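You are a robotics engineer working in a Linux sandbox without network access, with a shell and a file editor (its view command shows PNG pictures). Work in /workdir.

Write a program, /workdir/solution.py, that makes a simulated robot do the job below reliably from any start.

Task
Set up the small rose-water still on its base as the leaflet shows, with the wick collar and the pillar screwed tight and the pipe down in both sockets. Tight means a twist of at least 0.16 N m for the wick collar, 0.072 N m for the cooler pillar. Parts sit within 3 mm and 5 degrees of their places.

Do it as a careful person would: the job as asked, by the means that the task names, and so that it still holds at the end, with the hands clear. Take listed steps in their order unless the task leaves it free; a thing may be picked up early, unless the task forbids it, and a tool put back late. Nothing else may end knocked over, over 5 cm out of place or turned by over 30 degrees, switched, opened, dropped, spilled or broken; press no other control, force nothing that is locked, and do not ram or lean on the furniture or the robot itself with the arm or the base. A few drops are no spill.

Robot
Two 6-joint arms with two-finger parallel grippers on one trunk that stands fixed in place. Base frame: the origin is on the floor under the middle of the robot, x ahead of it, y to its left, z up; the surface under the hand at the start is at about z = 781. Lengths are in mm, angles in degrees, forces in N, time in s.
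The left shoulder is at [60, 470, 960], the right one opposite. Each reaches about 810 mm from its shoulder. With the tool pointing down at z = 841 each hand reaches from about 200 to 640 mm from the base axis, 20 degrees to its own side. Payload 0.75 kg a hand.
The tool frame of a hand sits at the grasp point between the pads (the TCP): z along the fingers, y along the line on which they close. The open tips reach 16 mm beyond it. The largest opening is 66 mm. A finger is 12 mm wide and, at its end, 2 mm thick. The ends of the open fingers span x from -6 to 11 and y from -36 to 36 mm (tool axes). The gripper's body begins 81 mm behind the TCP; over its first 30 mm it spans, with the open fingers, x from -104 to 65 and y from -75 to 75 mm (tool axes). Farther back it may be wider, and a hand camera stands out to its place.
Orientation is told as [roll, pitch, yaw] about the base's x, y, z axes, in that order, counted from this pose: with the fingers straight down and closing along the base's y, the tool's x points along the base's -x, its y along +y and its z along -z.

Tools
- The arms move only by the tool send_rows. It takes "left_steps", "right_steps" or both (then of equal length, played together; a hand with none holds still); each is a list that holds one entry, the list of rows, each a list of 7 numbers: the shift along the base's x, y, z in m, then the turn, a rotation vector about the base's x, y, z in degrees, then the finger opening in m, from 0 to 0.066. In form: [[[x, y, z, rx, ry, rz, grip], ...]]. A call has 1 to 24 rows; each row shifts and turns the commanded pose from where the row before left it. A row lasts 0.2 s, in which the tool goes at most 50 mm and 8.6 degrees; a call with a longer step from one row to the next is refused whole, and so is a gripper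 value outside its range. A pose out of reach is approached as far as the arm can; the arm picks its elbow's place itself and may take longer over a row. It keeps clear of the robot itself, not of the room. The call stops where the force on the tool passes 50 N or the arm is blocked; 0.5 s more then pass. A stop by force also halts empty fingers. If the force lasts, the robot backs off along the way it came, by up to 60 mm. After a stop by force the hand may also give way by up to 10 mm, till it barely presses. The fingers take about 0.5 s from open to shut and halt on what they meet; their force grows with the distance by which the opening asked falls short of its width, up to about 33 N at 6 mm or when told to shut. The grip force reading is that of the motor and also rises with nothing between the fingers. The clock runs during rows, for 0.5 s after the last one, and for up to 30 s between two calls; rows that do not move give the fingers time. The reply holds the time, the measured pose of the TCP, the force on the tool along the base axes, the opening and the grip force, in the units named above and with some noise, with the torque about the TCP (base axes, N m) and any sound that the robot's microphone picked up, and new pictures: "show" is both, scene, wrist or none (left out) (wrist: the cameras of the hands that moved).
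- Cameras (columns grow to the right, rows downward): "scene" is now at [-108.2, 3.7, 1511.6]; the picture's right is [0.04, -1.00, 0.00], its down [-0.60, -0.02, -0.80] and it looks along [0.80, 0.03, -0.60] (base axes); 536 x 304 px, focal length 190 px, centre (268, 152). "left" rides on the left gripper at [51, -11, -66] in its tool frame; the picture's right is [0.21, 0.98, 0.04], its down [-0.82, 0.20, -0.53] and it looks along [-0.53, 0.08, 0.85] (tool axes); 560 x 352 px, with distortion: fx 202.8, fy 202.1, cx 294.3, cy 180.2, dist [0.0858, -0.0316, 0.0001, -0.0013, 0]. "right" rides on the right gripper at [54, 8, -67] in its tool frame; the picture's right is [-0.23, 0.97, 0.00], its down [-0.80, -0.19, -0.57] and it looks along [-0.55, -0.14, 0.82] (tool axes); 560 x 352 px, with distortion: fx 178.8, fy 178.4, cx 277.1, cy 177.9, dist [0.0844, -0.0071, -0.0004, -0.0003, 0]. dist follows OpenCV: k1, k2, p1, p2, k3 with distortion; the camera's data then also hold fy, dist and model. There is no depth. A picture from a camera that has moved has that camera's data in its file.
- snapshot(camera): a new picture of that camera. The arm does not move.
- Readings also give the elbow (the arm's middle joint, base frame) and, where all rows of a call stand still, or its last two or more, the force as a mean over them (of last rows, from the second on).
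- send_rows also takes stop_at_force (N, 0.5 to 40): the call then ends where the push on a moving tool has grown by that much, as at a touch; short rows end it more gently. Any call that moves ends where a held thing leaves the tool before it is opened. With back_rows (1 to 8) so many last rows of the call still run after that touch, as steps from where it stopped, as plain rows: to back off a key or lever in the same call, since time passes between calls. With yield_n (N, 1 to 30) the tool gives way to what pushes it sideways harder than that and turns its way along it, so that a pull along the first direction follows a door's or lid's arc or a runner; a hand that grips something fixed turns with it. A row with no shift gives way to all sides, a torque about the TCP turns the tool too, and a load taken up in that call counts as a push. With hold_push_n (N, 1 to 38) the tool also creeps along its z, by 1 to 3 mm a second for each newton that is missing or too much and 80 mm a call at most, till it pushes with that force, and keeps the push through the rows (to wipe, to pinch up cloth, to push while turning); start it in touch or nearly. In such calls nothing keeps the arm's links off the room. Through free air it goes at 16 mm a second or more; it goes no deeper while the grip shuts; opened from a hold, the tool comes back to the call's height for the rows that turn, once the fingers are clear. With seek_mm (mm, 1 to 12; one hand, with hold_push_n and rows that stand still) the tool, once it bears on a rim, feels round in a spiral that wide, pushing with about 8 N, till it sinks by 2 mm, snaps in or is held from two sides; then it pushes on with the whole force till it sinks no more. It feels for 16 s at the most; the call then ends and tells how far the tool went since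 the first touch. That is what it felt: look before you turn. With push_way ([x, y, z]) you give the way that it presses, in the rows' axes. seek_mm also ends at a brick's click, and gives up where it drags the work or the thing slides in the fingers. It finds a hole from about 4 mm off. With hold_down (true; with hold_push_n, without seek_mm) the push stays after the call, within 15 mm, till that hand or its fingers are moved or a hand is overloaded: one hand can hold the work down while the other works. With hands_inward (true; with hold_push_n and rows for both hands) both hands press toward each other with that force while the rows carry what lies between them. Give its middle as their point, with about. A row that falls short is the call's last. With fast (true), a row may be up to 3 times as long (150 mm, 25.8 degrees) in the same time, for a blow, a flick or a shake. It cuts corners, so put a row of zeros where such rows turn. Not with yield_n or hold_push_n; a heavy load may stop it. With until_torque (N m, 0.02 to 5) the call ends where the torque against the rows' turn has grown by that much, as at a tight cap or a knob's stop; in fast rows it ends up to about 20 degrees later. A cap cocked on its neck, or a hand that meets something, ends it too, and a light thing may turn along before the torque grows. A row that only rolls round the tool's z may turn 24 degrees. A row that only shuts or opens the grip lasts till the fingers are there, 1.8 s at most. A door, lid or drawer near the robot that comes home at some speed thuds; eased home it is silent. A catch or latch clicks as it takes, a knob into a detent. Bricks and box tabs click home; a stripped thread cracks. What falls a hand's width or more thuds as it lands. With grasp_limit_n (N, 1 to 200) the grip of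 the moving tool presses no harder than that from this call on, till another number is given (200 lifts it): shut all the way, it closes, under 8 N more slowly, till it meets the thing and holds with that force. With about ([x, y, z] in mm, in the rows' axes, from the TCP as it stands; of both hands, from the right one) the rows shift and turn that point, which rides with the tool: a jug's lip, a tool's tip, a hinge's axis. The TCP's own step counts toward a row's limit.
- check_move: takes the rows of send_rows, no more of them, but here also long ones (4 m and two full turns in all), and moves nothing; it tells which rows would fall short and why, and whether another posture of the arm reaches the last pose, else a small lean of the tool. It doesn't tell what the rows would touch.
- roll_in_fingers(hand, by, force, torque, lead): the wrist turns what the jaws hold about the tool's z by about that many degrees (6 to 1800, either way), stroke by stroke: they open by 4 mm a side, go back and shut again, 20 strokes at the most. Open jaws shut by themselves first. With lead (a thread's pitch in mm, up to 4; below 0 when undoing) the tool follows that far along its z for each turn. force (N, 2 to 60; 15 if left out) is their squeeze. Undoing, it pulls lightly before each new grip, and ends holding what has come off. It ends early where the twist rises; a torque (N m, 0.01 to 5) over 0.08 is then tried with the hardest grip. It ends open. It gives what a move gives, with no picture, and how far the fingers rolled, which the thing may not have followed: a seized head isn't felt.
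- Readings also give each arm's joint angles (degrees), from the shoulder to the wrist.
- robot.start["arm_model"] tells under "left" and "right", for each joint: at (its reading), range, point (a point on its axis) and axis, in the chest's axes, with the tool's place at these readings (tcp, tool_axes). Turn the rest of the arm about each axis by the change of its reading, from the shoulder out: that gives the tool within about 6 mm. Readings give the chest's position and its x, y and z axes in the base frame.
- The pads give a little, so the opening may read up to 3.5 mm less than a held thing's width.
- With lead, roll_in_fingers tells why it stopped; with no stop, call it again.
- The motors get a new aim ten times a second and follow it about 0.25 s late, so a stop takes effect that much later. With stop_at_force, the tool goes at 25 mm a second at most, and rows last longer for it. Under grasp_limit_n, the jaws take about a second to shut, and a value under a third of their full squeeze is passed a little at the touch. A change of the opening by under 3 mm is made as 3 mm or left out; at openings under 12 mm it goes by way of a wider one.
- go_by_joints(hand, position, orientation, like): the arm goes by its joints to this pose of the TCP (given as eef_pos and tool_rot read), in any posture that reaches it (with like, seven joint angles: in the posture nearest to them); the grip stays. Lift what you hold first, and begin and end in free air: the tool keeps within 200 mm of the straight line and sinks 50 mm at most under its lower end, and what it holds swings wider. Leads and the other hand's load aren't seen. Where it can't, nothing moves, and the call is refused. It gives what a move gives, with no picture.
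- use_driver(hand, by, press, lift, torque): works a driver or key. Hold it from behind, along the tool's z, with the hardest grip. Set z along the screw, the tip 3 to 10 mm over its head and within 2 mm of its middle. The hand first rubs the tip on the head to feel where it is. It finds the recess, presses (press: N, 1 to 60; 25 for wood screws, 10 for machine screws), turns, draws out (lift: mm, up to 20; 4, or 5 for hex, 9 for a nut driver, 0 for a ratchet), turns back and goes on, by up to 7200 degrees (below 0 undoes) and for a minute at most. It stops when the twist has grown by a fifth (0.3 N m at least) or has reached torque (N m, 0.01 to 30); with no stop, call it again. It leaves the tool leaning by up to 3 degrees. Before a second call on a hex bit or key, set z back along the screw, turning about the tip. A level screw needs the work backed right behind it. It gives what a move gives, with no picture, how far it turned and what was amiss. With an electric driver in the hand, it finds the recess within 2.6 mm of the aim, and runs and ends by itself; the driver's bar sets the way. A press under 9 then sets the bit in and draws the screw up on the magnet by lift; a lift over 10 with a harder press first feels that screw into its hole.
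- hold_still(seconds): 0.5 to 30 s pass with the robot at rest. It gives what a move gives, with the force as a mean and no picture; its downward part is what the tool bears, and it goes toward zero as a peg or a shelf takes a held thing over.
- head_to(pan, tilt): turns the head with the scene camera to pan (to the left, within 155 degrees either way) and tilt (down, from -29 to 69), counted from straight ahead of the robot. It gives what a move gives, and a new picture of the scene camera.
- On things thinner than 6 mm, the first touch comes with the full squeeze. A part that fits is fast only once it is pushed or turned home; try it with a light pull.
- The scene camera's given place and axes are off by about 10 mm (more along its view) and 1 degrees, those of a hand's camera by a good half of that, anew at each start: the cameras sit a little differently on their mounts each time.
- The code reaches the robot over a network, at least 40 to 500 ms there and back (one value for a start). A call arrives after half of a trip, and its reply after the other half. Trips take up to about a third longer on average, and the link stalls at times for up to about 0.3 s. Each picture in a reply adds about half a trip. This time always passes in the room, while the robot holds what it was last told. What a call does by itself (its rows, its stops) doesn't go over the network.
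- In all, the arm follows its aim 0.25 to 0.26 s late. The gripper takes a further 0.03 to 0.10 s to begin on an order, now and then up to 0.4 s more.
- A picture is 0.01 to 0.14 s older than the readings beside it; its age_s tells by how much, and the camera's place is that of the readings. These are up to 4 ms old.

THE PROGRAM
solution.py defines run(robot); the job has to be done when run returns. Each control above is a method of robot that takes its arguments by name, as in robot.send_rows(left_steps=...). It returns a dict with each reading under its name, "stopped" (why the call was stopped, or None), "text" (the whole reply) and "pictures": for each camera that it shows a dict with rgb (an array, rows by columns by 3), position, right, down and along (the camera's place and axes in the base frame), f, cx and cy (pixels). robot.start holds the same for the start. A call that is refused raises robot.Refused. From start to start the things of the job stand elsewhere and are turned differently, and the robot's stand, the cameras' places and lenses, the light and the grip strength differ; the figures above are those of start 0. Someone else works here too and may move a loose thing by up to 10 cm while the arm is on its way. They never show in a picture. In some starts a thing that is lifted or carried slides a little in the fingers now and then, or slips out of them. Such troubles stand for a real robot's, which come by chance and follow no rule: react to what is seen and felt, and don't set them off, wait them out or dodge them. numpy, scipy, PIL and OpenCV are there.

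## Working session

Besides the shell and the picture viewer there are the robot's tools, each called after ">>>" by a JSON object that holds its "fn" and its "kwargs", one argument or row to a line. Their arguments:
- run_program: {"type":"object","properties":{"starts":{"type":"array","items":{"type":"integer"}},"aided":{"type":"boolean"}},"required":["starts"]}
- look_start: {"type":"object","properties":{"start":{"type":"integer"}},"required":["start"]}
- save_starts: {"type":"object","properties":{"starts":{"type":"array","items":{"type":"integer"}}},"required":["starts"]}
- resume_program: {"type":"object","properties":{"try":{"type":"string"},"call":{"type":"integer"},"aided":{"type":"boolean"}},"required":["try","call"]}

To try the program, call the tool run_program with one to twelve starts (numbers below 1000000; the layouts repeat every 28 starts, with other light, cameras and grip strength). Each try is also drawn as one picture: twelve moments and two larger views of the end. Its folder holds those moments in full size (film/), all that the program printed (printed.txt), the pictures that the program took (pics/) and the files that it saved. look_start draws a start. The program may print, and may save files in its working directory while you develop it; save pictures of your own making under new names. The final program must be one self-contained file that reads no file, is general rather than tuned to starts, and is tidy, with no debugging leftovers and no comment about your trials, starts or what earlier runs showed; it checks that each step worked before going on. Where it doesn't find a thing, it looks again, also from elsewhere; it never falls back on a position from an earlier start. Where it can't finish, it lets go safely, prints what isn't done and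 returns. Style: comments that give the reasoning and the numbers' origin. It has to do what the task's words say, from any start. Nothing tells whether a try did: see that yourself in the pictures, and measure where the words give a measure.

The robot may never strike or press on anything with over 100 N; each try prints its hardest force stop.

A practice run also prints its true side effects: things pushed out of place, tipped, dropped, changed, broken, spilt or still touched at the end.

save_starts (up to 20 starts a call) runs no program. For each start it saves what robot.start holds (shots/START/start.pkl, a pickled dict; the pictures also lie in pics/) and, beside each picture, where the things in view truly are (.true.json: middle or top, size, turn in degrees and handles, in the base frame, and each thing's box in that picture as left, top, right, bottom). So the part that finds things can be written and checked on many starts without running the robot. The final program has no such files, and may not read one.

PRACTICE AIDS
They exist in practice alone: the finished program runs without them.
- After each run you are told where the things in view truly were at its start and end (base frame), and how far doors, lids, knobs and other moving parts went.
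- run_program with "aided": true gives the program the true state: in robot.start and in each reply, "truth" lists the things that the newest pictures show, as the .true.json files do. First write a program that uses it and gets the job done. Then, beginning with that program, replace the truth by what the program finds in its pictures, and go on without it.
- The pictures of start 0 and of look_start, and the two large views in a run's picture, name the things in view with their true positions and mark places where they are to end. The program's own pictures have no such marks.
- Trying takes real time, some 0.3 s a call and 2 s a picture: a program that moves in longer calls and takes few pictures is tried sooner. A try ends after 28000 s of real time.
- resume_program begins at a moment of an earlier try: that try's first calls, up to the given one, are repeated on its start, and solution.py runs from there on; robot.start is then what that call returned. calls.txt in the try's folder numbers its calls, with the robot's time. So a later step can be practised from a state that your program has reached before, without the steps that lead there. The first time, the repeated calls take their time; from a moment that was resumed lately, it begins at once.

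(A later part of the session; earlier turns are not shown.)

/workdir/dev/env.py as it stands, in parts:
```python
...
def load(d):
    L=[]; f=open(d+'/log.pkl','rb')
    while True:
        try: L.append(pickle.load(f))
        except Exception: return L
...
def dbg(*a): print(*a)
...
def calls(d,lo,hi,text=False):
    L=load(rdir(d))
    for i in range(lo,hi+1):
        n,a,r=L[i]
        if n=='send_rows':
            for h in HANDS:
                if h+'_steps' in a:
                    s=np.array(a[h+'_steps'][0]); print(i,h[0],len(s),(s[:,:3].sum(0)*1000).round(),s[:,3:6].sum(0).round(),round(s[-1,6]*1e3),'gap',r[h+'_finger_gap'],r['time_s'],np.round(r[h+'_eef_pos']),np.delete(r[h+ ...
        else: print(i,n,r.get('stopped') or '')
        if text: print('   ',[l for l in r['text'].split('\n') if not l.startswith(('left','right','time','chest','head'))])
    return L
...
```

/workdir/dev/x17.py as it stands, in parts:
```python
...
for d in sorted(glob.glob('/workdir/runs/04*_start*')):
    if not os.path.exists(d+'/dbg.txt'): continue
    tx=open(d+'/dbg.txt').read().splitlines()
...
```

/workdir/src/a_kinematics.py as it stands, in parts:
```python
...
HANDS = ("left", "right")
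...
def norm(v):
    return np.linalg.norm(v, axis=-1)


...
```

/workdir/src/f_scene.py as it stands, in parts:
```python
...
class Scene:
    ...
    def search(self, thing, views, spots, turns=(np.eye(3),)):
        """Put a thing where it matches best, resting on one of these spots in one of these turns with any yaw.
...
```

View /workdir/runs/048_start101/film.png

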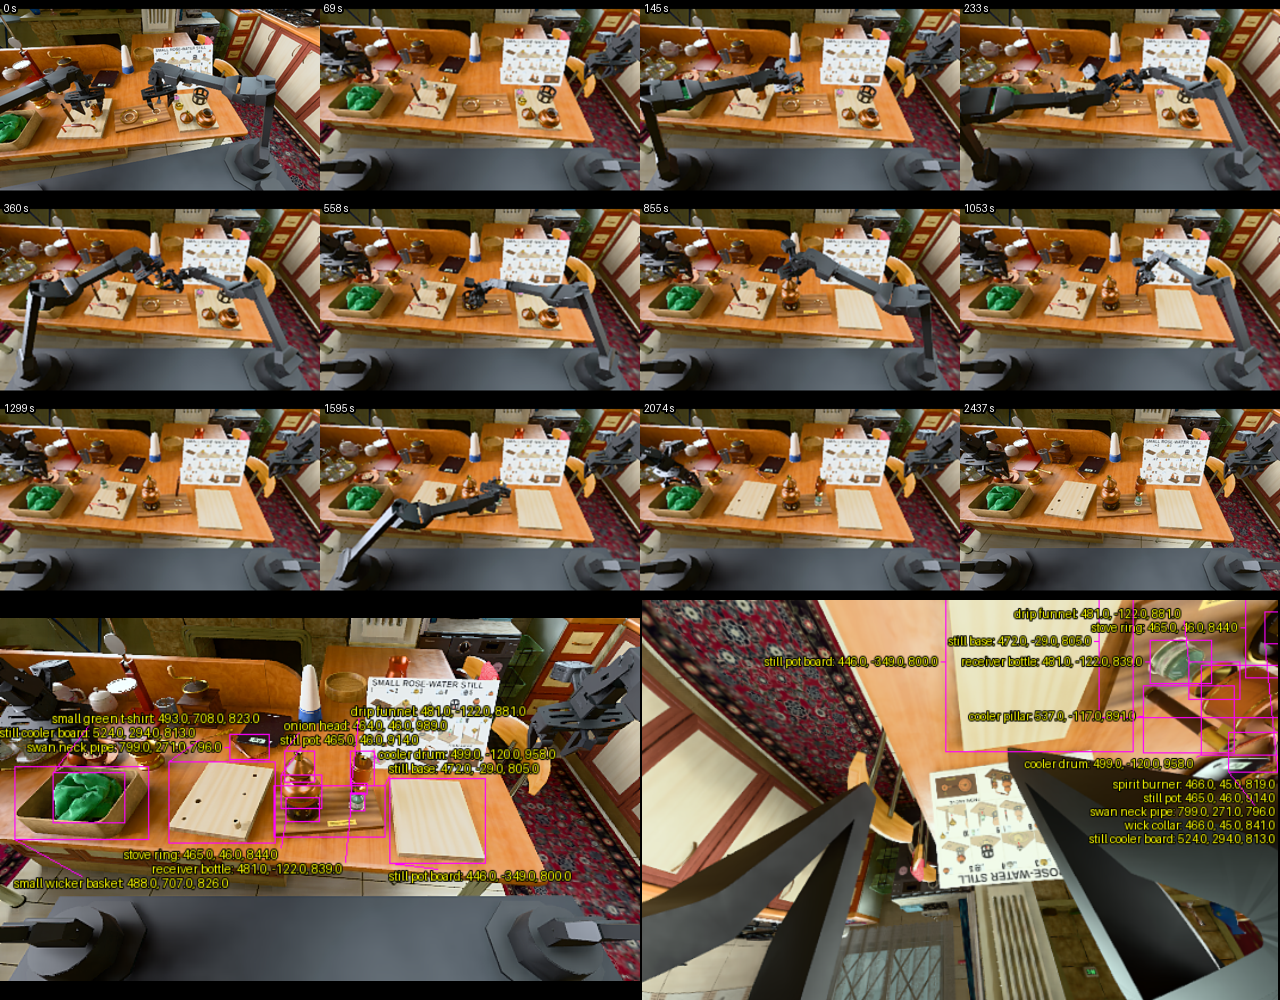

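```bash
cd /workdir/runs/048_start101 && ls pics | grep png | tail -130 | sed 's/.png//; s/_left/L/; s/_right/R/' | tr '\n' ' '; cat pics/$(ls pics | grep json | tail -1) | head -c 900; cat /workdir/dev/mont.py
```

```text
427R 429R 432R 454R 458R 460R 463L 465L 467L 469L 471L 473L 475L 478L 480L 482L 484L 487R 489R 491R 493R 495R 497R 499R 501R 504R 506R 508R 511R 513R 520R 524R 527R 540R 543R 548L 550L 557L 560L 562R 564R 574R 576R 580R 582L 585L 588L 609R 612R 614R 616R 630R 646R 660R 672R 685R 697R 712R 725R 738R 750R 763R 774R 782R 790R 796R 799R 804L 806L 813L 816L 819L 821R 823R 825R 849L 852L 856L 858L 860L 862L 864L 866L 868L 870L 872L 874L 876L 879R 881R 883R 886R 888R 890R 892R 894R 896R 898R 900R 903L 905L 907L 909L 911L 913L 915L 917L 919L 921L 923L 927R 929R 931R 933R 935R 937R 939R 941R 943R 945R 947R 950L 952L 961L 966L 969L 987L 991L 994L 996L {"position": [452.4, 283.8, 941.3], "right": [0.5946, 0.8019, -0.0583], "down": [0.2918, -0.1476, 0.9451], "along": [0.7492, -0.5789, -0.3218], "f": 165.9, "cx": 290.4, "cy": 179.3, "fy": 166.0, "dist": [0.0431, 0.0002, -0.0001, 0.0006, 0], "model": "radial", "age_s": 0.114}import sys,cv2,numpy as np
def mont(files,out,cols=3,scale=1.0,labels=None):
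    ims=[cv2.imread(f) if isinstance(f,str) else f for f in files]
    ims=[cv2.resize(i,None,fx=scale,fy=scale,interpolation=cv2.INTER_CUBIC if scale>1 else cv2.INTER_AREA) for i in ims]
    h=max(i.shape[0] for i in ims); w=max(i.shape[1] for i in ims)
    rows=(len(ims)+cols-1)//cols
    M=np.zeros((rows*h,cols*w,3),np.uint8)
    for k,i in enumerate(ims):
        i=i.copy()
        lab=labels[k] if labels else (files[k].split('/')[-1] if isinstance(files[k],str) else str(k))
        cv2.putText(i,str(lab),(3,14),0,0.5,(0,0,0),3);cv2.putText(i,str(lab),(3,14),0,0.5,(0,255,255),1)
        M[k//cols*h:k//cols*h+i.shape[0],k%cols*w:k%cols*w+i.shape[1]]=i
    cv2.imwrite(out,M)
if __name__=='__main__':
    mont(sys.argv[4:],sys.argv[1],int(sys.argv[2]),float(sys.argv[3]))
```

```bash
cd /workdir/runs/048_start101 && python3 - <<'EOF'
import glob,json,re
fs=sorted(glob.glob('pics/*.json'),key=lambda f:int(re.search(r'\d+',f)[0]))
for f in fs:
    n=int(re.search(r'\d+',f)[0])
    if 1040<n<1150: print(f[5:-5],[round(x) for x in json.load(open(f))['position']],end='; ')
EOF
```

```text
1044_right [419, -80, 934]; 1046_right [420, -80, 930]; 1048_right [420, -79, 930]; 1050_right [420, -79, 929]; 1052_right [420, -79, 929]; 1054_right [420, -79, 929]; 1056_right [420, -79, 929]; 1058_right [420, -79, 929]; 1060_right [418, -80, 948]; 1063_left [590, 85, 1067]; 1067_left [375, 126, 1080]; 1069_left [488, 79, 1113]; 1075_right [419, -80, 935]; 1077_right [419, -80, 931]; 1079_right [419, -80, 930]; 1081_right [418, -81, 927]; 1083_right [418, -81, 926]; 1085_right [418, -82, 921]; 1087_right [418, -81, 917]; 1089_right [419, -81, 914]; 1091_right [419, -81, 907]; 1093_right [419, -81, 905]; 1095_right [419, -81, 904]; 1097_right [419, -81, 902]; 1101_right [377, -59, 934]; 1104_right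 [576, -218, 1036]; 1108_left [437, 193, 912]; 1110_left [428, 210, 896]; 1117_left [419, 229, 911]; 1123_right [588, -162, 1179]; 1127_right [283, -83, 1138]; 1131_right [431, -140, 1236]; 1134_left [470, 99, 1134]; 1137_left [447, 44, 1099]; 1139_left [447, 42, 1101]; 1141_left [472, 46, 1065]; 1144_right [345, -61, 1059]; 1149_right [634, -134, 1086]; 
```

```bash
cd /workdir/runs/048_start101 && python3 - <<'EOF'
import glob,json,re
fs=sorted(glob.glob('pics/*.json'),key=lambda f:int(re.search(r'\d+',f)[0]))
for f in fs:
    n=int(re.search(r'\d+',f)[0])
    if 1149<n<1215: print(f[5:-5],[round(x) for x in json.load(open(f))['position']],end='; ')
EOF
cd pics; python3 /workdir/dev/mont.py /workdir/dev/m1.png 3 0.9 1110_left.png 1117_left.png 1127_right.png 1131_right.png 1134_left.png 1141_left.png 1144_right.png 1149_right.png $(ls 115*.png | head -1)
```

```text
1153_right [376, -37, 1216]; 1156_left [473, 47, 1104]; 1159_right [380, -164, 1167]; 1161_right [294, -362, 1113]; 1163_right [312, -363, 1097]; 1165_right [204, -222, 1048]; 1167_right [316, -156, 1018]; 1179_left [356, 146, 1163]; 1181_left [308, 364, 1145]; 1183_left [280, 383, 1063]; 1185_left [226, 220, 1074]; 1187_left [304, 108, 1017]; 1189_left [245, 229, 1107]; 1191_left [282, 172, 1074]; 1193_left [459, 217, 1112]; 1195_left [479, 605, 1091]; 1197_left [408, 599, 1053]; 1200_left [264, 449, 1144]; 1203_right [374, -154, 1195]; 1205_right [270, -296, 1159]; 1207_right [324, -368, 1135]; 1209_right [237, -228, 1061]; 1211_right [290, -146, 1032]; 1213_right [212, -220, 1131]; 
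```

View /workdir/dev/m1.png

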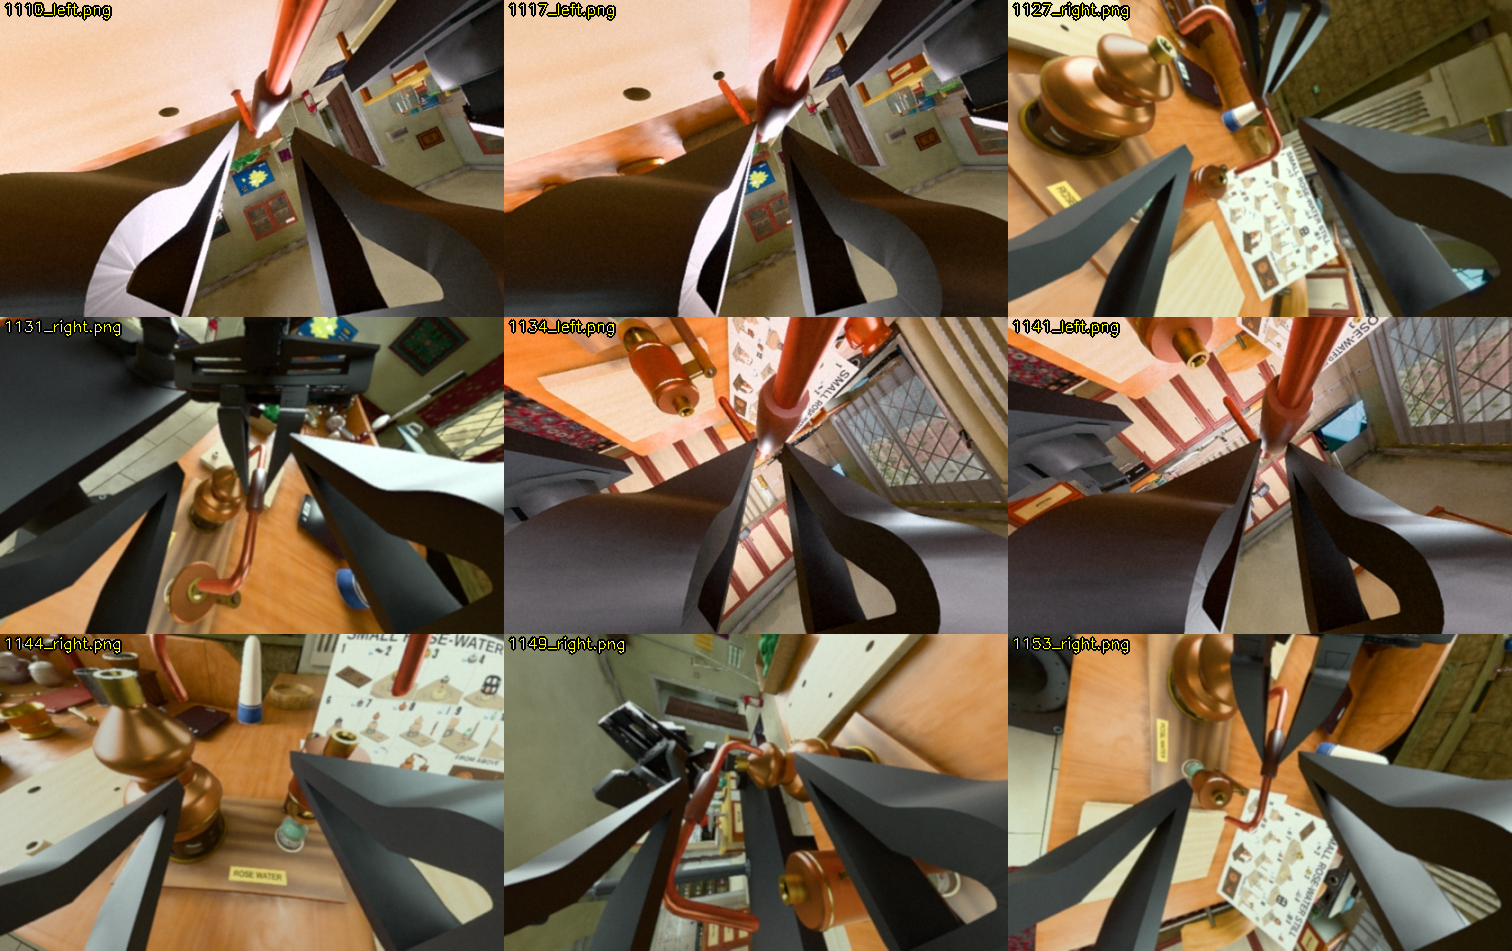

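```bash
cd /workdir/dev && cat > x20.py <<'EOF'
# gap traces of all holds
from env import *
import re
OUT=[]
for d in sorted(glob.glob('/workdir/runs/04[0-6]*_start*')):
    if not os.path.exists(d+'/dbg.txt') or not os.path.exists(d+'/log.pkl'): continue
    marks=[(int(l.split()[-3]),' '.join(l.split()[1:3])) for l in open(d+'/dbg.txt') if l.startswith('== ')]
    f=open(d+'/log.pkl','rb'); i=-1; cur={h:None for h in HANDS}; nm=os.path.basename(d).replace('_start','s')
    while True:
        try: n,a,r=pickle.load(f)
        except Exception: break
        i+=1
        for h in HANDS:
            if h+'_finger_gap' not in r: continue
            if a and h+'_steps' in a:
                g=a[h+'_steps'][0][-1][6]
                if g==0 and cur[h] is None: cur[h]=[]
                if g>0 and cur[h] is not None:
                    if len(cur[h])>2: OUT.append((nm,h,([m for k,m in marks if k<=cur[h][0][0]] or ['?'])[-1],np.array(cur[h])))
                    cur[h]=None
            if cur[h] is not None: cur[h].append((i,r['time_s'],r[h+'_finger_gap'],*r[h+'_eef_pos']))
pickle.dump(OUT,open('gaps.pkl','wb'))
EOF
time python3 x20.py; cat > x21.py <<'EOF'
import pickle,numpy as np,collections
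O=pickle.load(open('gaps.pkl','rb')); print(len({o[0] for o in O}),'runs',collections.Counter(o[2] for o in O if 'tighten' not in o[2]))
for nm,h,st,A in O:
    if 'tighten' in st: continue
    g=A[:,2]
    if g[0]-g.min()>1.0:
        k=np.nonzero(np.abs(np.diff(g))>0.45)[0]+1
        print(nm,h[0],st,int(A[0,0]),g[0],' '.join(f"{g[j]}@{A[j,1]-A[0,1]:.0f}s/{np.linalg.norm(A[j,3:]-A[0,3:]):.0f}mm" for j in k[:5]))
EOF
python3 x21.py
```

```text
57 runs Counter({'seat collar': 175, 'seat burner': 135, 'seat drum': 77, 'seat pot': 68, 'seat pillar': 64, 'seat pipe': 62, 'seat ring': 61, 'seat bottle': 60, 'seat basket': 55, 'seat head': 53, 'seat funnel': 51, 'draw_nearer base': 18, 'recover pipe': 1})
040s14 r seat collar 121 18.1 0.0@6s/174mm
040s16 l seat collar 86 28.9 28.1@26s/456mm
040s17 r seat head 463 24.9 21.9@2s/33mm
040s20 l draw_nearer base 23 7.2 6.1@2s/17mm
041s14 l seat pot 399 55.4 0.0@3s/42mm
041s17 r seat head 450 25.5 22.5@3s/32mm 21.9@8s/403mm
041s21 l seat collar 86 29.8 29.0@24s/349mm
041s21 l seat pipe 1131 17.8 15.4@9s/116mm
042s1 r seat drum 835 21.3 22.0@2s/39mm 0.0@4s/40mm
042s2 r seat pot 456 54.6 0.0@6s/60mm
042s22 r seat collar 118 47.5 0.0@2s/33mm
043s41 l seat burner 86 49.5 0.0@3s/40mm
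043s52 l seat pipe 886 17.4 19.1@2s/38mm 0.0@7s/41mm
045s30 r seat burner 86 18.3 0.0@10s/141mm
045s45 r seat pot 358 57.5 56.1@8s/415mm
045s45 l seat drum 799 21.6 0.0@3s/36mm
045s48 r seat burner 546 28.2 0.0@24s/63mm
045s49 r seat funnel 811 43.3 42.5@9s/282mm
045s60 r seat pipe 924 18.3 16.7@2s/1mm
045s60 l seat pipe 1039 16.7 11.8@2s/44mm 5.6@9s/274mm
045s80 r seat basket 420 10.6 0.0@7s/131mm
046s101 r seat head 427 22.8 21.8@2s/38mm
046s101 l seat bottle 749 22.5 0.0@5s/123mm
046s103 l seat basket 387 10.6 0.0@5s/143mm
046s104 l draw_nearer base 23 7.1 5.9@2s/18mm
real	0m4.047s
user	0m1.872s
sys	0m2.186s
```

```bash
cd /workdir && grep -H "^pipe " runs/04[0-6]*/dbg.txt | sed 's/runs.//; s/_start/s/; s/.dbg.txt:pipe//; s/left/L/g; s/right/R/g; s/[][()\x27,]//g' | tr '\n' ';' ; echo; grep -A4 "^pipe " runs/041_start21/dbg.txt runs/045_start60/dbg.txt | cut -c16-120 | head -30
```

```text
040s2 5.5 L 17 53;040s24 12.0 L 18 50;040s3 6.6 R 17 56;040s5 4.7 R 18 56;041s11 4.3 R 17 38;041s12 9.7 R 18 60;041s14 16.5 R 17 63;041s15 5.1 R 18 45;041s16 7.7 L 18 61;041s16 39.0 L 17 73 R 18 56;041s17 2.1 L 18 52;041s20 6.0 R 17 58;041s21 35.6 L 18 76 R 18 45;041s21 45.8 R 18 82 L 18 66;041s5 6.0 R 18 56;041s6 3.8 R 17 48;042s1 3.8 R 17 38;042s10 42.1 R 18 53 L 18 56;042s10 0.7 L 18 31;042s16 12.4 L 18 51;042s19 8.7 R 17 54;042s2 5.6 L 17 53;042s22 8.6 R 17 52;042s25 14.3 R 18 61;042s8 3.6 R 17 51;043s28 3.6 R 18 38;043s31 6.0 R 17 56;043s32 15.6 L 17 52;043s32 26.2 L 17 52 R 17 52;043s35 4.5 R 18 45;043s37 7.5 R 17 48;043s41 20.6 R 18 66;043s44 6.5 L 18 52;043s44 78.4 L 17 50 R 18 119 L 18 62;043s52 17.0 L 18 42;043s52 34.8 L 19 42 R 18 51;043s52 40.9 L 18 97 R 18 51;043s52 40.4 L 18 109 R 18 45;043s52 43.6 L 18 105 R 18 50;043s55 5.5 R 17 52;045s42 9.7 R 17 54;045s45 2.1 L 18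 52;045s49 37.8 L 18 75 R 18 51;045s49 30.5 L 18 91 R 18 32;045s49 28.8 L 18 91 R 18 32;045s49 65.6 L 18 90 R 18 61 L 18 90;045s49 74.8 L 18 90 R 18 61 L 18 81;045s49 74.2 L 18 90 R 18 66 L 18 90;045s49 70.7 L 18 90 R 18 56 L 18 90;045s53 15.2 R 18 69;045s60 15.6 L 17 52;045s60 24.7 L 17 52 R 17 52;045s60 124.0 L 17 44 R 17 119;045s60 57.0 R 17 97 L 17 61;045s60 17.9 R 17 90;045s72 10.0 L 18 52;045s72 71.3 L 17 51 R 18 77 L 18 54;045s80 38.2 L 18 67 R 18 51;045s80 0.5 R 18 52;045s80 0.5 R 18 52;045s80 62.0 R 18 50 L 18 80 R 18 50;045s80 33.0 R 18 84;046s102 42.6 R 17 53 L 17 63;046s103 9.2 R 17 53;046s105 34.9 L 18 81 R 18 38;046s105 38.5 L 18 71 R 18 53;046s105 35.5 L 18 82 R 18 41;046s105 36.8 L 18 74 R 18 46;046s105 40.2 L 18 82 R 18 38;046s105 37.2 L 18 72 R 18 53;046s106 7.5 R 17 48;046s107 2.9 R 17 38;046s108 33.8 L 18 71 R 18 53;046s109 18.0 R 18 70;046s109 3.2 R 18 72;046s109 3.3 R 18 71;046s110 2.0 R 17 41;
1/dbg.txt:pipe 35.6 [('left', 18, 76), ('right', 18, 45)]
1/dbg.txt-   check pipe 0.63 585 [-0.7 -0.7 -0.3  0.   0.   0.2]
1/dbg.txt-   check pipe 0.63 545 [ 0.2 -0.1  0.3 -0.   0.  -0. ]
1/dbg.txt-   approach [-0.   0.2  0.2 -0.2  0.7 -0. ] [3.0, -12.1, -6.3]
1/dbg.txt-   grip 17.8 18.1 33.5

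1/dbg.txt:pipe 45.8 [('right', 18, 82), ('left', 18, 66)]
1/dbg.txt-   check pipe 0.54 462 [-0.5 -0.5  0.6 -1.2 -0.5  0.2]
1/dbg.txt-   check pipe 0.6 477 [-0.6  0.2  0.3 -0.7  1.2  0.3]
1/dbg.txt-   approach [ 1.4  1.3  2.2  0.3 -0.3 -0.1] [0.1, 1.9, 6.1]
1/dbg.txt-   grip 17.8 18.1 32.8

0/dbg.txt:pipe 15.6 [('left', 17, 52)]
0/dbg.txt-   check pipe 0.73 441 [-0.7  0.7 -0.  -0.  -0.  -0.3]
0/dbg.txt-   check pipe 0.67 452 [-0.1  0.1 -0.2  0.  -0.   0.1]
0/dbg.txt-   approach [ 0.3  0.   0.6 -0.4 -0.1 -0.1] [9.9, -9.8, -4.4]
0/dbg.txt-   grip 16.7 17.1 32.6

0/dbg.txt:pipe 24.7 [('left', 17, 52), ('right', 17, 52)]
0/dbg.txt-  meet 5.4 [ 403. -146. 1017.] 13.0
0/dbg.txt-   inhand pipe 0.66 298 [-0.  -0.3 -0.1  0.1 -0.2 -0.3]
0/dbg.txt-   check pipe 0.64 537 [ 1.2  1.  -1.2  1.9 -1.3  0.1]
0/dbg.txt-   check pipe 0.68 522 [-0.2  0.3  0.3 -0.6  0.7  0.3]

0/dbg.txt:pipe 124.0 [('left', 17, 44), ('right', 17, 119)]
0/dbg.txt-   route 0.62 [4.  1.9]
0/dbg.txt-   check pipe 0.36 509 [ 1.4  1.2  0.4 -0.1 -0.1  1.4]
0/dbg.txt-   check pipe 0.41 526 [11.7  3.   8.1 -3.1 -1.3  3. ]
0/dbg.txt-   approach [ 1.2 -0.2 -0.8  0.  -0.2  0.4] [-22.9, 6.4, 3.2]
```

```bash
cd /workdir/runs/048_start105 && python3 - <<'EOF'
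import glob,json,re
fs=sorted(glob.glob('pics/*.json'),key=lambda f:int(re.search(r'\d+',f)[0]))
for f in fs:
    n=int(re.search(r'\d+',f)[0])
    if 915<n<1100: print(f[5:-5].replace('_left','L').replace('_right','R'),*[round(x/10) for x in json.load(open(f))['position']],end='; ')
EOF
cd /workdir; grep -H -B2 "FAIL.*base is not where" runs/04[0-6]*/dbg.txt | grep -v "^--" | sed 's/runs.//; s/_start/s/; s/.dbg.txt//' | cut -c1-110
```

```text
917R 38 -10 99; 920R 44 -15 95; 922L 55 5 107; 924L 48 3 108; 927L 44 -2 120; 935R 44 -15 94; 937R 44 -15 94; 939R 44 -15 94; 941R 44 -15 93; 943R 44 -15 93; 945R 44 -15 93; 947R 44 -15 93; 949R 44 -15 92; 951R 44 -15 92; 953R 44 -15 92; 955R 44 -15 91; 957R 44 -15 91; 959R 44 -15 91; 961R 44 -15 91; 966R 40 -13 94; 969R 51 -33 102; 972L 26 26 97; 974L 27 26 94; 981L 28 25 95; 983L 50 16 111; 986R 43 -2 115; 988R 44 0 115; 1000R 44 3 113; 1005L 46 5 126; 1007L 59 7 110; 1009L 52 8 119; 1013R 35 -10 112; 1016R 40 -11 108; 1019L 56 8 110; 1022L 26 8 99; 1025L 37 2 126; 1028L 54 3 119; 1037R 40 -12 107; 1039R 40 -12 106; 1041R 40 -12 106; 1043R 40 -12 106; 1045R 40 -11 106; 1047R 40 -11 106; 1049R 40 -11 106; 1051R 40 -11 105; 1053R 40 -12 105; 1055R 40 -12 105; 1057R 40 -12 105; 1059R 40 -12 105; 1061R 40 -12 105; 1063R 40 -12 105; 1065R 40 -12 105; 1067R 40 -11 105; 1070L 59 8 114; 1073L 20 -6 119; 1076R 40 -11 109; 1079L 35 12 115; 1081L 28 30 115; 1084L 33 39 112; 1086L 23 27 108; 1088L 26 9 104; 1090L 21 19 112; 1092L 29 23 110; 1094L 41 18 114; 1096L 47 58 110; 1098L 43 55 109; 046s102-   inhand funnel 0.55 158 [ 0.  -0.1  0.3  0.1 -0.2 -0.1]
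046s102-   check base 0.21 78 [ 0.5 -0.5  0.1  0.   0.  -0.1]
046s102:FAIL funnel the base is not where it was 762
046s102-   inhand funnel 0.48 156 [ 1.3 -1.  -0.6 -0.2 -5.5 -1.5]
046s102-   check base 0.06 78 [ 0.2 -0.4  0.1  0.   0.   0.1]
046s102:FAIL funnel the base is not where it was 795
046s110-  base [-27.  17.   0.   0.   0.   2.] 34.0 -0.0 19.3 left
046s110-   check base 0.09 2390 [0.6 0.6 0.7 0.1 0.  0.4]
046s110:FAIL base the base is not where it was 16
```

```bash
cd /workdir/runs/048_start105/pics && ls 11[0-3]*.png | tr '\n' ' '; python3 /workdir/dev/mont.py /workdir/dev/m1.png 2 0.9 1070_left.png 1073_left.png; cd /workdir; sed -n '/^class View/,/^def calibrate/p' src/c_camera.py | head -95; sed -n '/^def visible_outline/,/^def /p' src/e_fit.py
```

```text
1100_left.png 1105_left.png 1108_left.png 1110_right.png 1113_left.png 1115_left.png 1117_left.png 1119_left.png 111_right.png 1121_left.png 1124_left.png 1126_left.png 1128_left.png 1130_left.png 1132_left.png 1134_left.png 1139_left.png class View:
    """One picture with its lens and the best known pose of its camera."""

    def __init__(self, name, reply):
        picture = reply["pictures"][name]
        self.name, self.rgb = name, np.asarray(picture["rgb"], np.uint8)
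        self.fx, self.fy = float(picture["f"]), float(picture.get("fy", picture["f"]))
        self.cx, self.cy = float(picture["cx"]) - 0.5, float(picture["cy"]) - 0.5    # to pixel indices
        self.dist = [float(term) for term in picture.get("dist", np.zeros(5))]
        u, _, v = np.linalg.svd(np.array([picture["right"], picture["down"], picture["along"]]).T)
        self.frame = pose(picture["position"], u @ v)
        self.focus = None       # if set, only what is near these points counts as seen
        if name in HANDS:
            self.q, self.gap = read_joints(name, reply), reply[name + "_finger_gap"]
            self.tool = forward(name, self.q)[2]
            self.bracket = inverse(self.tool) @ self.frame

    def placed(self, errors):
        """Poses of the tool and its camera on an arm with these errors."""
        tool = true_tool(self.name, errors, self.q)
        return tool, tool @ moved(self.bracket, errors[6:9]) @ pose(rot=turn(errors[9:12]))

    @property
    def eye(self):
        return self.frame[:3, 3]

    def lens(self, local):
        """Pixels of points in the camera's own frame; the lens law is cut off beyond the corners."""
        depth = np.maximum(local[..., 2], 1e-2)
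        x, y = local[..., 0] / depth, local[..., 1] / depth
        k1, k2, p1, p2, k3 = self.dist
        r2 = x * x + y * y
        inside = r2 < 3.6
        r2 = np.minimum(r2, 3.6)
        gain = 1 + r2 * (k1 + r2 * (k2 + r2 * k3)) + inside * 2 * (p1 * y + p2 * x)
        return np.stack([(x * gain + p2 * r2) * self.fx + self.cx, (y * gain + p1 * r2) * self.fy + self.cy], -1)

    def pixels(self, points):
        return self.lens((points - self.eye) @ self.frame[:3, :3])

    def cover(self, hulls):
        """Mask of the pixels that these convex bodies hide."""
        mask = np.zeros(self.rgb.shape[:2], np.uint8)
        for hull in hulls:
            # Points between the corners stand in for corners that lie behind the lens.
            share = np.linspace(0, 1, 12)[:, None, None, None]
            local = ((hull * share + hull[:, None] * (1 - share)).reshape(-1, 3) - self.eye) @ self.frame[:3, :3]
            local = local[local[:, 2] > 0.3 * norm(local)]
            if len(local) > 2:
                cv2.fillConvexPoly(mask, cv2.convexHull(np.rint(self.lens(local)).astype(np.int32)), 1)
        return mask

    @cached_property
    def free(self):
        return 1 - cv2.dilate(self.cover(self.fingers()), np.ones((3, 3)), borderType=cv2.BORDER_CONSTANT, borderValue=1)

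    def sees(self, points):
        ahead = unit(points - self.eye) @ self.frame[:3, 2] > 0.5
        if self.focus is not None:
            ahead &= norm(points[..., None, :] - self.focus).min(-1) < 42
        return ahead & (self.free[cells_of(self.free, self.pixels(points))] > 0)

    @cached_property
    def edges(self):
        pixels, normals, strength = picture_edges(self.rgb)
        return cKDTree(edge_code(pixels, normals)), strength

    @cached_property
    def evidence(self):
        return edge_evidence(self.rgb)

    def fingers(self):
        if self.name not in HANDS:
            return []
        return [transform(self.tool, (hull + [0, self.gap / 2, 0]) * [1, side, 1])
                for hull in FINGER_HULLS for side in (-1, 1)]


def cells_of(picture, pixels):
    """Rows and columns; whatever lies outside goes to the border."""
    return tuple(np.clip(pixels[..., 1 - k] + 0.5, 0, picture.shape[k] - 1).astype(int) for k in (0, 1))


def landmarks(view):
    """Rays and SIFT descriptors, taken in a stereographic projection, which keeps small shapes
    true even in the corners of these wide lenses."""
    def ray(u, v):
        return unit(np.stack([2 * u, 2 * v, 1 - u * u - v * v], -1))

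    zoom, half = 2.8 * view.fx, np.array([0.58, 0.42])
    grid = np.meshgrid(*(np.arange(-h, h, 1 / zoom) for h in half))
    source = view.lens(ray(*grid)).astype(np.float32)
    grey = cv2.remap(cv2.cvtColor(view.rgb, cv2.COLOR_RGB2GRAY), source, None, cv2.INTER_CUBIC,
                     borderMode=cv2.BORDER_REPLICATE)
    free = cv2.erode(cv2.remap(1 - view.cover(view.fingers()), source, None, cv2.INTER_NEAREST), np.ones((7, 7)))
def visible_outline(thing, view, others=()):
    """The edge points in sight of a thing and of what rides on it (in its own frame), their normals in the
    picture, and their lengths in pixels."""
    ends = []
    for member in (member for member in (thing, *others) if member.goes_with(thing)):
        local, step = member.shape.outline(transform(inverse(member.frame), view.eye[None])[0] / member.scale)
        pairs = member.at(np.stack([local - step / 2, local + step / 2], 1))[view.sees(member.at(local))]
        for other in (thing, *others):
            ways = other.middle - view.eye, member.middle - view.eye
            if np.radians(angle_between(*ways)) < 1.3 * (other.shape.radius / norm(ways[0])
                                                         + member.shape.radius / norm(ways[1])):
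                pairs = pairs[~hidden(view.eye, pairs.mean(1), other.at(other.shape.triangles))]
        ends.append(pairs)
    ends = np.vstack(ends)
    along = view.pixels(ends[:, 1]) - view.pixels(ends[:, 0])
    return (transform(inverse(thing.frame), ends.mean(1)) / thing.scale, unit(along)[:, ::-1] * [1, -1],
            np.minimum(norm(along), 3))


def fit(thing, views, spread, others=(), pivot=None, axes=np.eye(3), tolerance=3.0):
```

View /workdir/dev/m1.png

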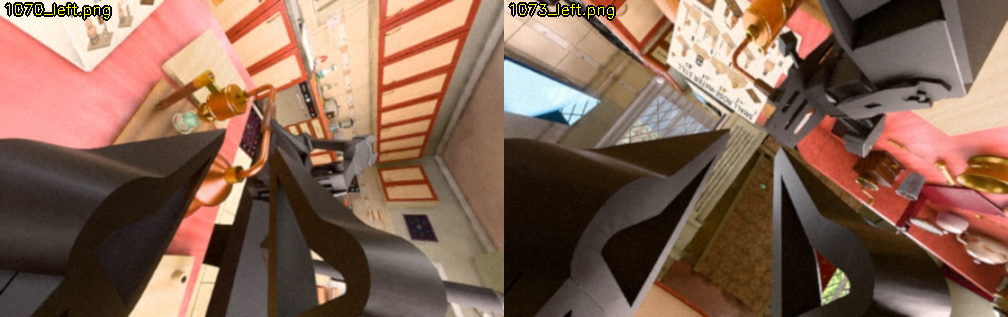

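```bash
cd /workdir && sed -n '/^def fit(/,$p' src/e_fit.py
```

```text
def fit(thing, views, spread, others=(), pivot=None, axes=np.eye(3), tolerance=3.0):
    """Draw the thing's outline onto the nearest edges of the pictures. `spread` is how far its shift (3),
    its turn about the pivot (3) and its size (in percent) may be off. Returns the share of the outline that
    the pictures bear out, and the outline's length in pixels."""
    pivot = thing.shape.middle if pivot is None else pivot
    axes = block_diag(axes, axes, 1)
    stiffness = axes * np.maximum(spread, 1e-3) ** -2.0 @ axes.T
    total, matched, length = np.zeros(7), 0, 0
    for step in range(12):
        if step % 6 == 0:
            outlines = [(view, *visible_outline(thing, view, others)) for view in views]
        width = max(0.6, tolerance * 0.75 ** step)
        normal, pull, matched, length = stiffness, -stiffness @ total, 0, 0
        for view, local, across, weight in outlines:
            points = thing.at(local)
            pixels = view.pixels(points)
            tree, strength = view.edges
            distance, index = tree.query(edge_code(pixels, across))
            slope = ((view.pixels(points + 0.1 * np.eye(3)[:, None]) - pixels) * across).sum(-1).T / 0.1
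            lever = points - thing.at(pivot)
            slope = np.c_[slope, np.radians(np.cross(lever, slope)), (lever * slope).sum(1) / 100]
            trust = weight * np.minimum(strength[index] / 10, 1) / (1 + (distance / width / 1.5) ** 2) ** 2
            # Neighbouring pixels share their errors, so about ten count as one measurement.
            weighted = slope.T * trust / (10 * width ** 2)
            normal = normal + weighted @ slope
            pull = pull + weighted @ ((tree.data[index, :2] - pixels) * across).sum(1)
            matched += weight @ ((distance < 1.6) * np.minimum(strength[index] / 6, 1))
            length += weight.sum()
        change = np.linalg.solve(normal, pull)
        total += change
        place, rot = thing.at(pivot) + change[:3], turn(change[3:6]) @ thing.frame[:3, :3]
        thing.scale *= 1 + change[6] / 100
        thing.frame = pose(place - rot @ pivot * thing.scale, rot)
    return matched / max(length, 1), length


def edge_support(view, pairs):
    """The evidence for short edges, given by their two ends in the camera's frame, and which of them are in sight."""
    pixels = view.lens(pairs)
    rows, columns = cells_of(view.free, pixels[..., 0, :])
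    across = np.rint((heading(pixels[..., 1, :] - pixels[..., 0, :]) + 90) * DIRECTIONS / 180).astype(int)
    free = view.free[rows, columns]
    return view.evidence[across % DIRECTIONS, rows, columns] * free / np.float32(100), free


def likeness(thing, frames, views, count=64):
    """For each frame, the mean evidence along the outlines that the thing would show there. It is quick and
    coarse: 0.25 to 0.5 for the true frame, and mostly under 0.15 for a chance likeness."""
    total, seen = np.zeros(len(frames)), np.zeros(len(frames))
    rots = frames[:, :3, :3]
    middles = frames[:, :3, 3] + rots @ thing.shape.middle * thing.scale
    for view in views:
        some = np.nonzero(view.sees(middles) | (norm(middles - view.eye) < 150 + thing.shape.radius))[0]
        if not len(some):
            continue
        eye = np.einsum("nij,ni->nj", rots[some], view.eye - middles[some])
        cells = np.rint(np.c_[5 * unit(eye), np.log2(np.clip(norm(eye), 100, 300))]).astype(int)
        _, first, kind = np.unique(cells @ 12 ** np.arange(4), return_index=True, return_inverse=True)
        local = np.array([thing.shape.sketch(*cell)[:count].reshape(-1, 3).T for cell in cells[first]])[kind]
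        placed = (inverse(view.frame)[:3] @ frames[some]).astype(np.float32)
        points = placed[..., :3] * np.float32(thing.scale) @ local + placed[..., 3:]
        evidence, free = edge_support(view, np.swapaxes(points, 1, 2).reshape(-1, count, 2, 3))
        weight = 300 / np.maximum(norm(eye), 150)       # near views tell more
        total[some] += weight * evidence.mean(1)
        seen[some] += weight * free.mean(1)
    return total / (seen + 0.25 * len(views) ** 0.5)    # a glimpse does not count in full


def likeliest(thing, frames, views, count, keep):
    return frames[np.argsort(-likeness(thing, frames, views, count), kind="stable")[:max(keep, 1)]]


def scattered(thing, frames, reach, pivot=None, axes=np.eye(3)):
    """These frames, each shifted (3) and turned about the pivot (3) at random within a reach."""
    steps = RANDOM.uniform(-1, 1, (len(frames), 6)) * reach
    places = frames[:, :3] @ [*thing.scale * (thing.shape.middle if pivot is None else pivot), 1]
    rots = axes @ about(0, steps[:, 3]) @ about(1, steps[:, 4]) @ about(2, steps[:, 5]) @ axes.T
    return pose(places + steps[:, :3] @ axes.T, rots) @ pose(-places) @ frames


def contenders(thing, frames, views, keep):
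    """The likeliest frames, leaving out those that are within 12 mm of a better one."""
    frames, kept = likeliest(thing, likeliest(thing, frames, views, 16, 200 + 5 * keep), views, 64, len(frames)), []
    marks = thing.shape.middle + thing.shape.radius * np.array([UP, -UP, [not thing.shape.round, 0, 0]])
    while len(frames) and len(kept) < keep:
        kept.append(frames[0])
        frames = frames[norm(transform(frames - frames[0], marks)).max(1) > 12]
    return np.array(kept)


def breed(thing, frames, views, reach, pivot=None, axes=np.eye(3)):
    """Narrow many rough frames down to a few good ones, by scattering the contenders less widely in each round."""
    for share, keep in ((1, 200), (0.7, 120), (0.45, 60), (0.3, 30), (0.2, 15), (0.12, 10)):
        frames = contenders(thing, frames, views, keep)
        brood = np.repeat(frames, 25 + 1000 // keep, 0)
        frames = np.vstack([frames, scattered(thing, brood, share * np.array(reach), pivot, axes)])
    return contenders(thing, frames, views, 6)


def merit(share, length):
    """How strongly a fit speaks for its frame, or against it. What is out of sight says nothing."""
    return length * (share - SURE)


def match(thing, views, spread, reach, others=(), pivot=None, axes=np.eye(3)):
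    """As fit(), but if a frame farther off, within `reach`, fits clearly better, then that one is taken."""
    first = thing.frame
    near, near_frame = fit(thing, views, [*spread, 0], others, pivot, axes), thing.frame
    thing.frame = first
    for share, count in ((1, 400 + 2400 // len(views)), (0.3, 150)):
        frames = scattered(thing, np.array([thing.frame] * count), share * np.array(reach), pivot, axes)
        thing.frame = likeliest(thing, np.array([thing.frame, *frames]), views, 64, 1)[0]
    if norm(thing.at(thing.shape.edge) - transform(near_frame, thing.scale * thing.shape.edge)).max() > 1.5:
        far = fit(thing, views, [*spread, 0], others, pivot, axes)
        if far[0] > near[0] + 0.04 + 25 / max(far[1], 1):      # a short outline matches by chance more easily
            return far
    thing.frame = near_frame
    return near


def match_load(arm, views, others):
    """As match(), over all the ways in which a load can slide, pivot and roll between the pads."""
    thing, before, across, gripped = arm.load, arm.load.frame, arm.tool[:3, 1], pose(arm.pinch)
    section, roll = (0, 180) if thing.name == "pipe" else (2, 0 if thing.shape.round else 12)
    reach, spread = np.array([14, 5, 25, 3, 80, roll]), [2.5, 1.5, 2.5, 1, 2.5, min(roll, 4), 0]
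    count, trials = 6000, []
    # Highlights and parallel edges catch a fit. So the search sets out again and again, mostly from one of the
    # best fits so far, and each time mainly along other axes.
    for k in range(60):
        thing.frame = RANDOM.choice([frame for _, _, frame in trials[:10]]) if k % 3 else before
        side = unit(np.cross(across, thing.frame[:3, section]))
        axes, pinch = np.c_[side, across, np.cross(side, across)], arm.pinch
        reaches = reach * RANDOM.uniform(0, 1, (count, 6)) ** RANDOM.uniform(0, 6, 6)
        frames = scattered(thing, np.array([thing.frame] * count), reaches, pinch, axes)
        for thing.frame in (thing.frame, *contenders(thing, frames, views, 5)):
            result = fit(thing, views, spread, others, pinch, axes)
            shift, twist = np.split(difference(thing.frame @ gripped, before @ gripped), 2)
            oddness = min(norm(twist), 25) + 5 * max(norm(shift) - 20, 0) + 10 * max(abs(shift @ across) - 4, 0)
            trials.append((merit(*result) - oddness, result, thing.frame))
        trials.sort(key=lambda trial: -trial[0])
    _, result, thing.frame = trials[0]
    return result
```

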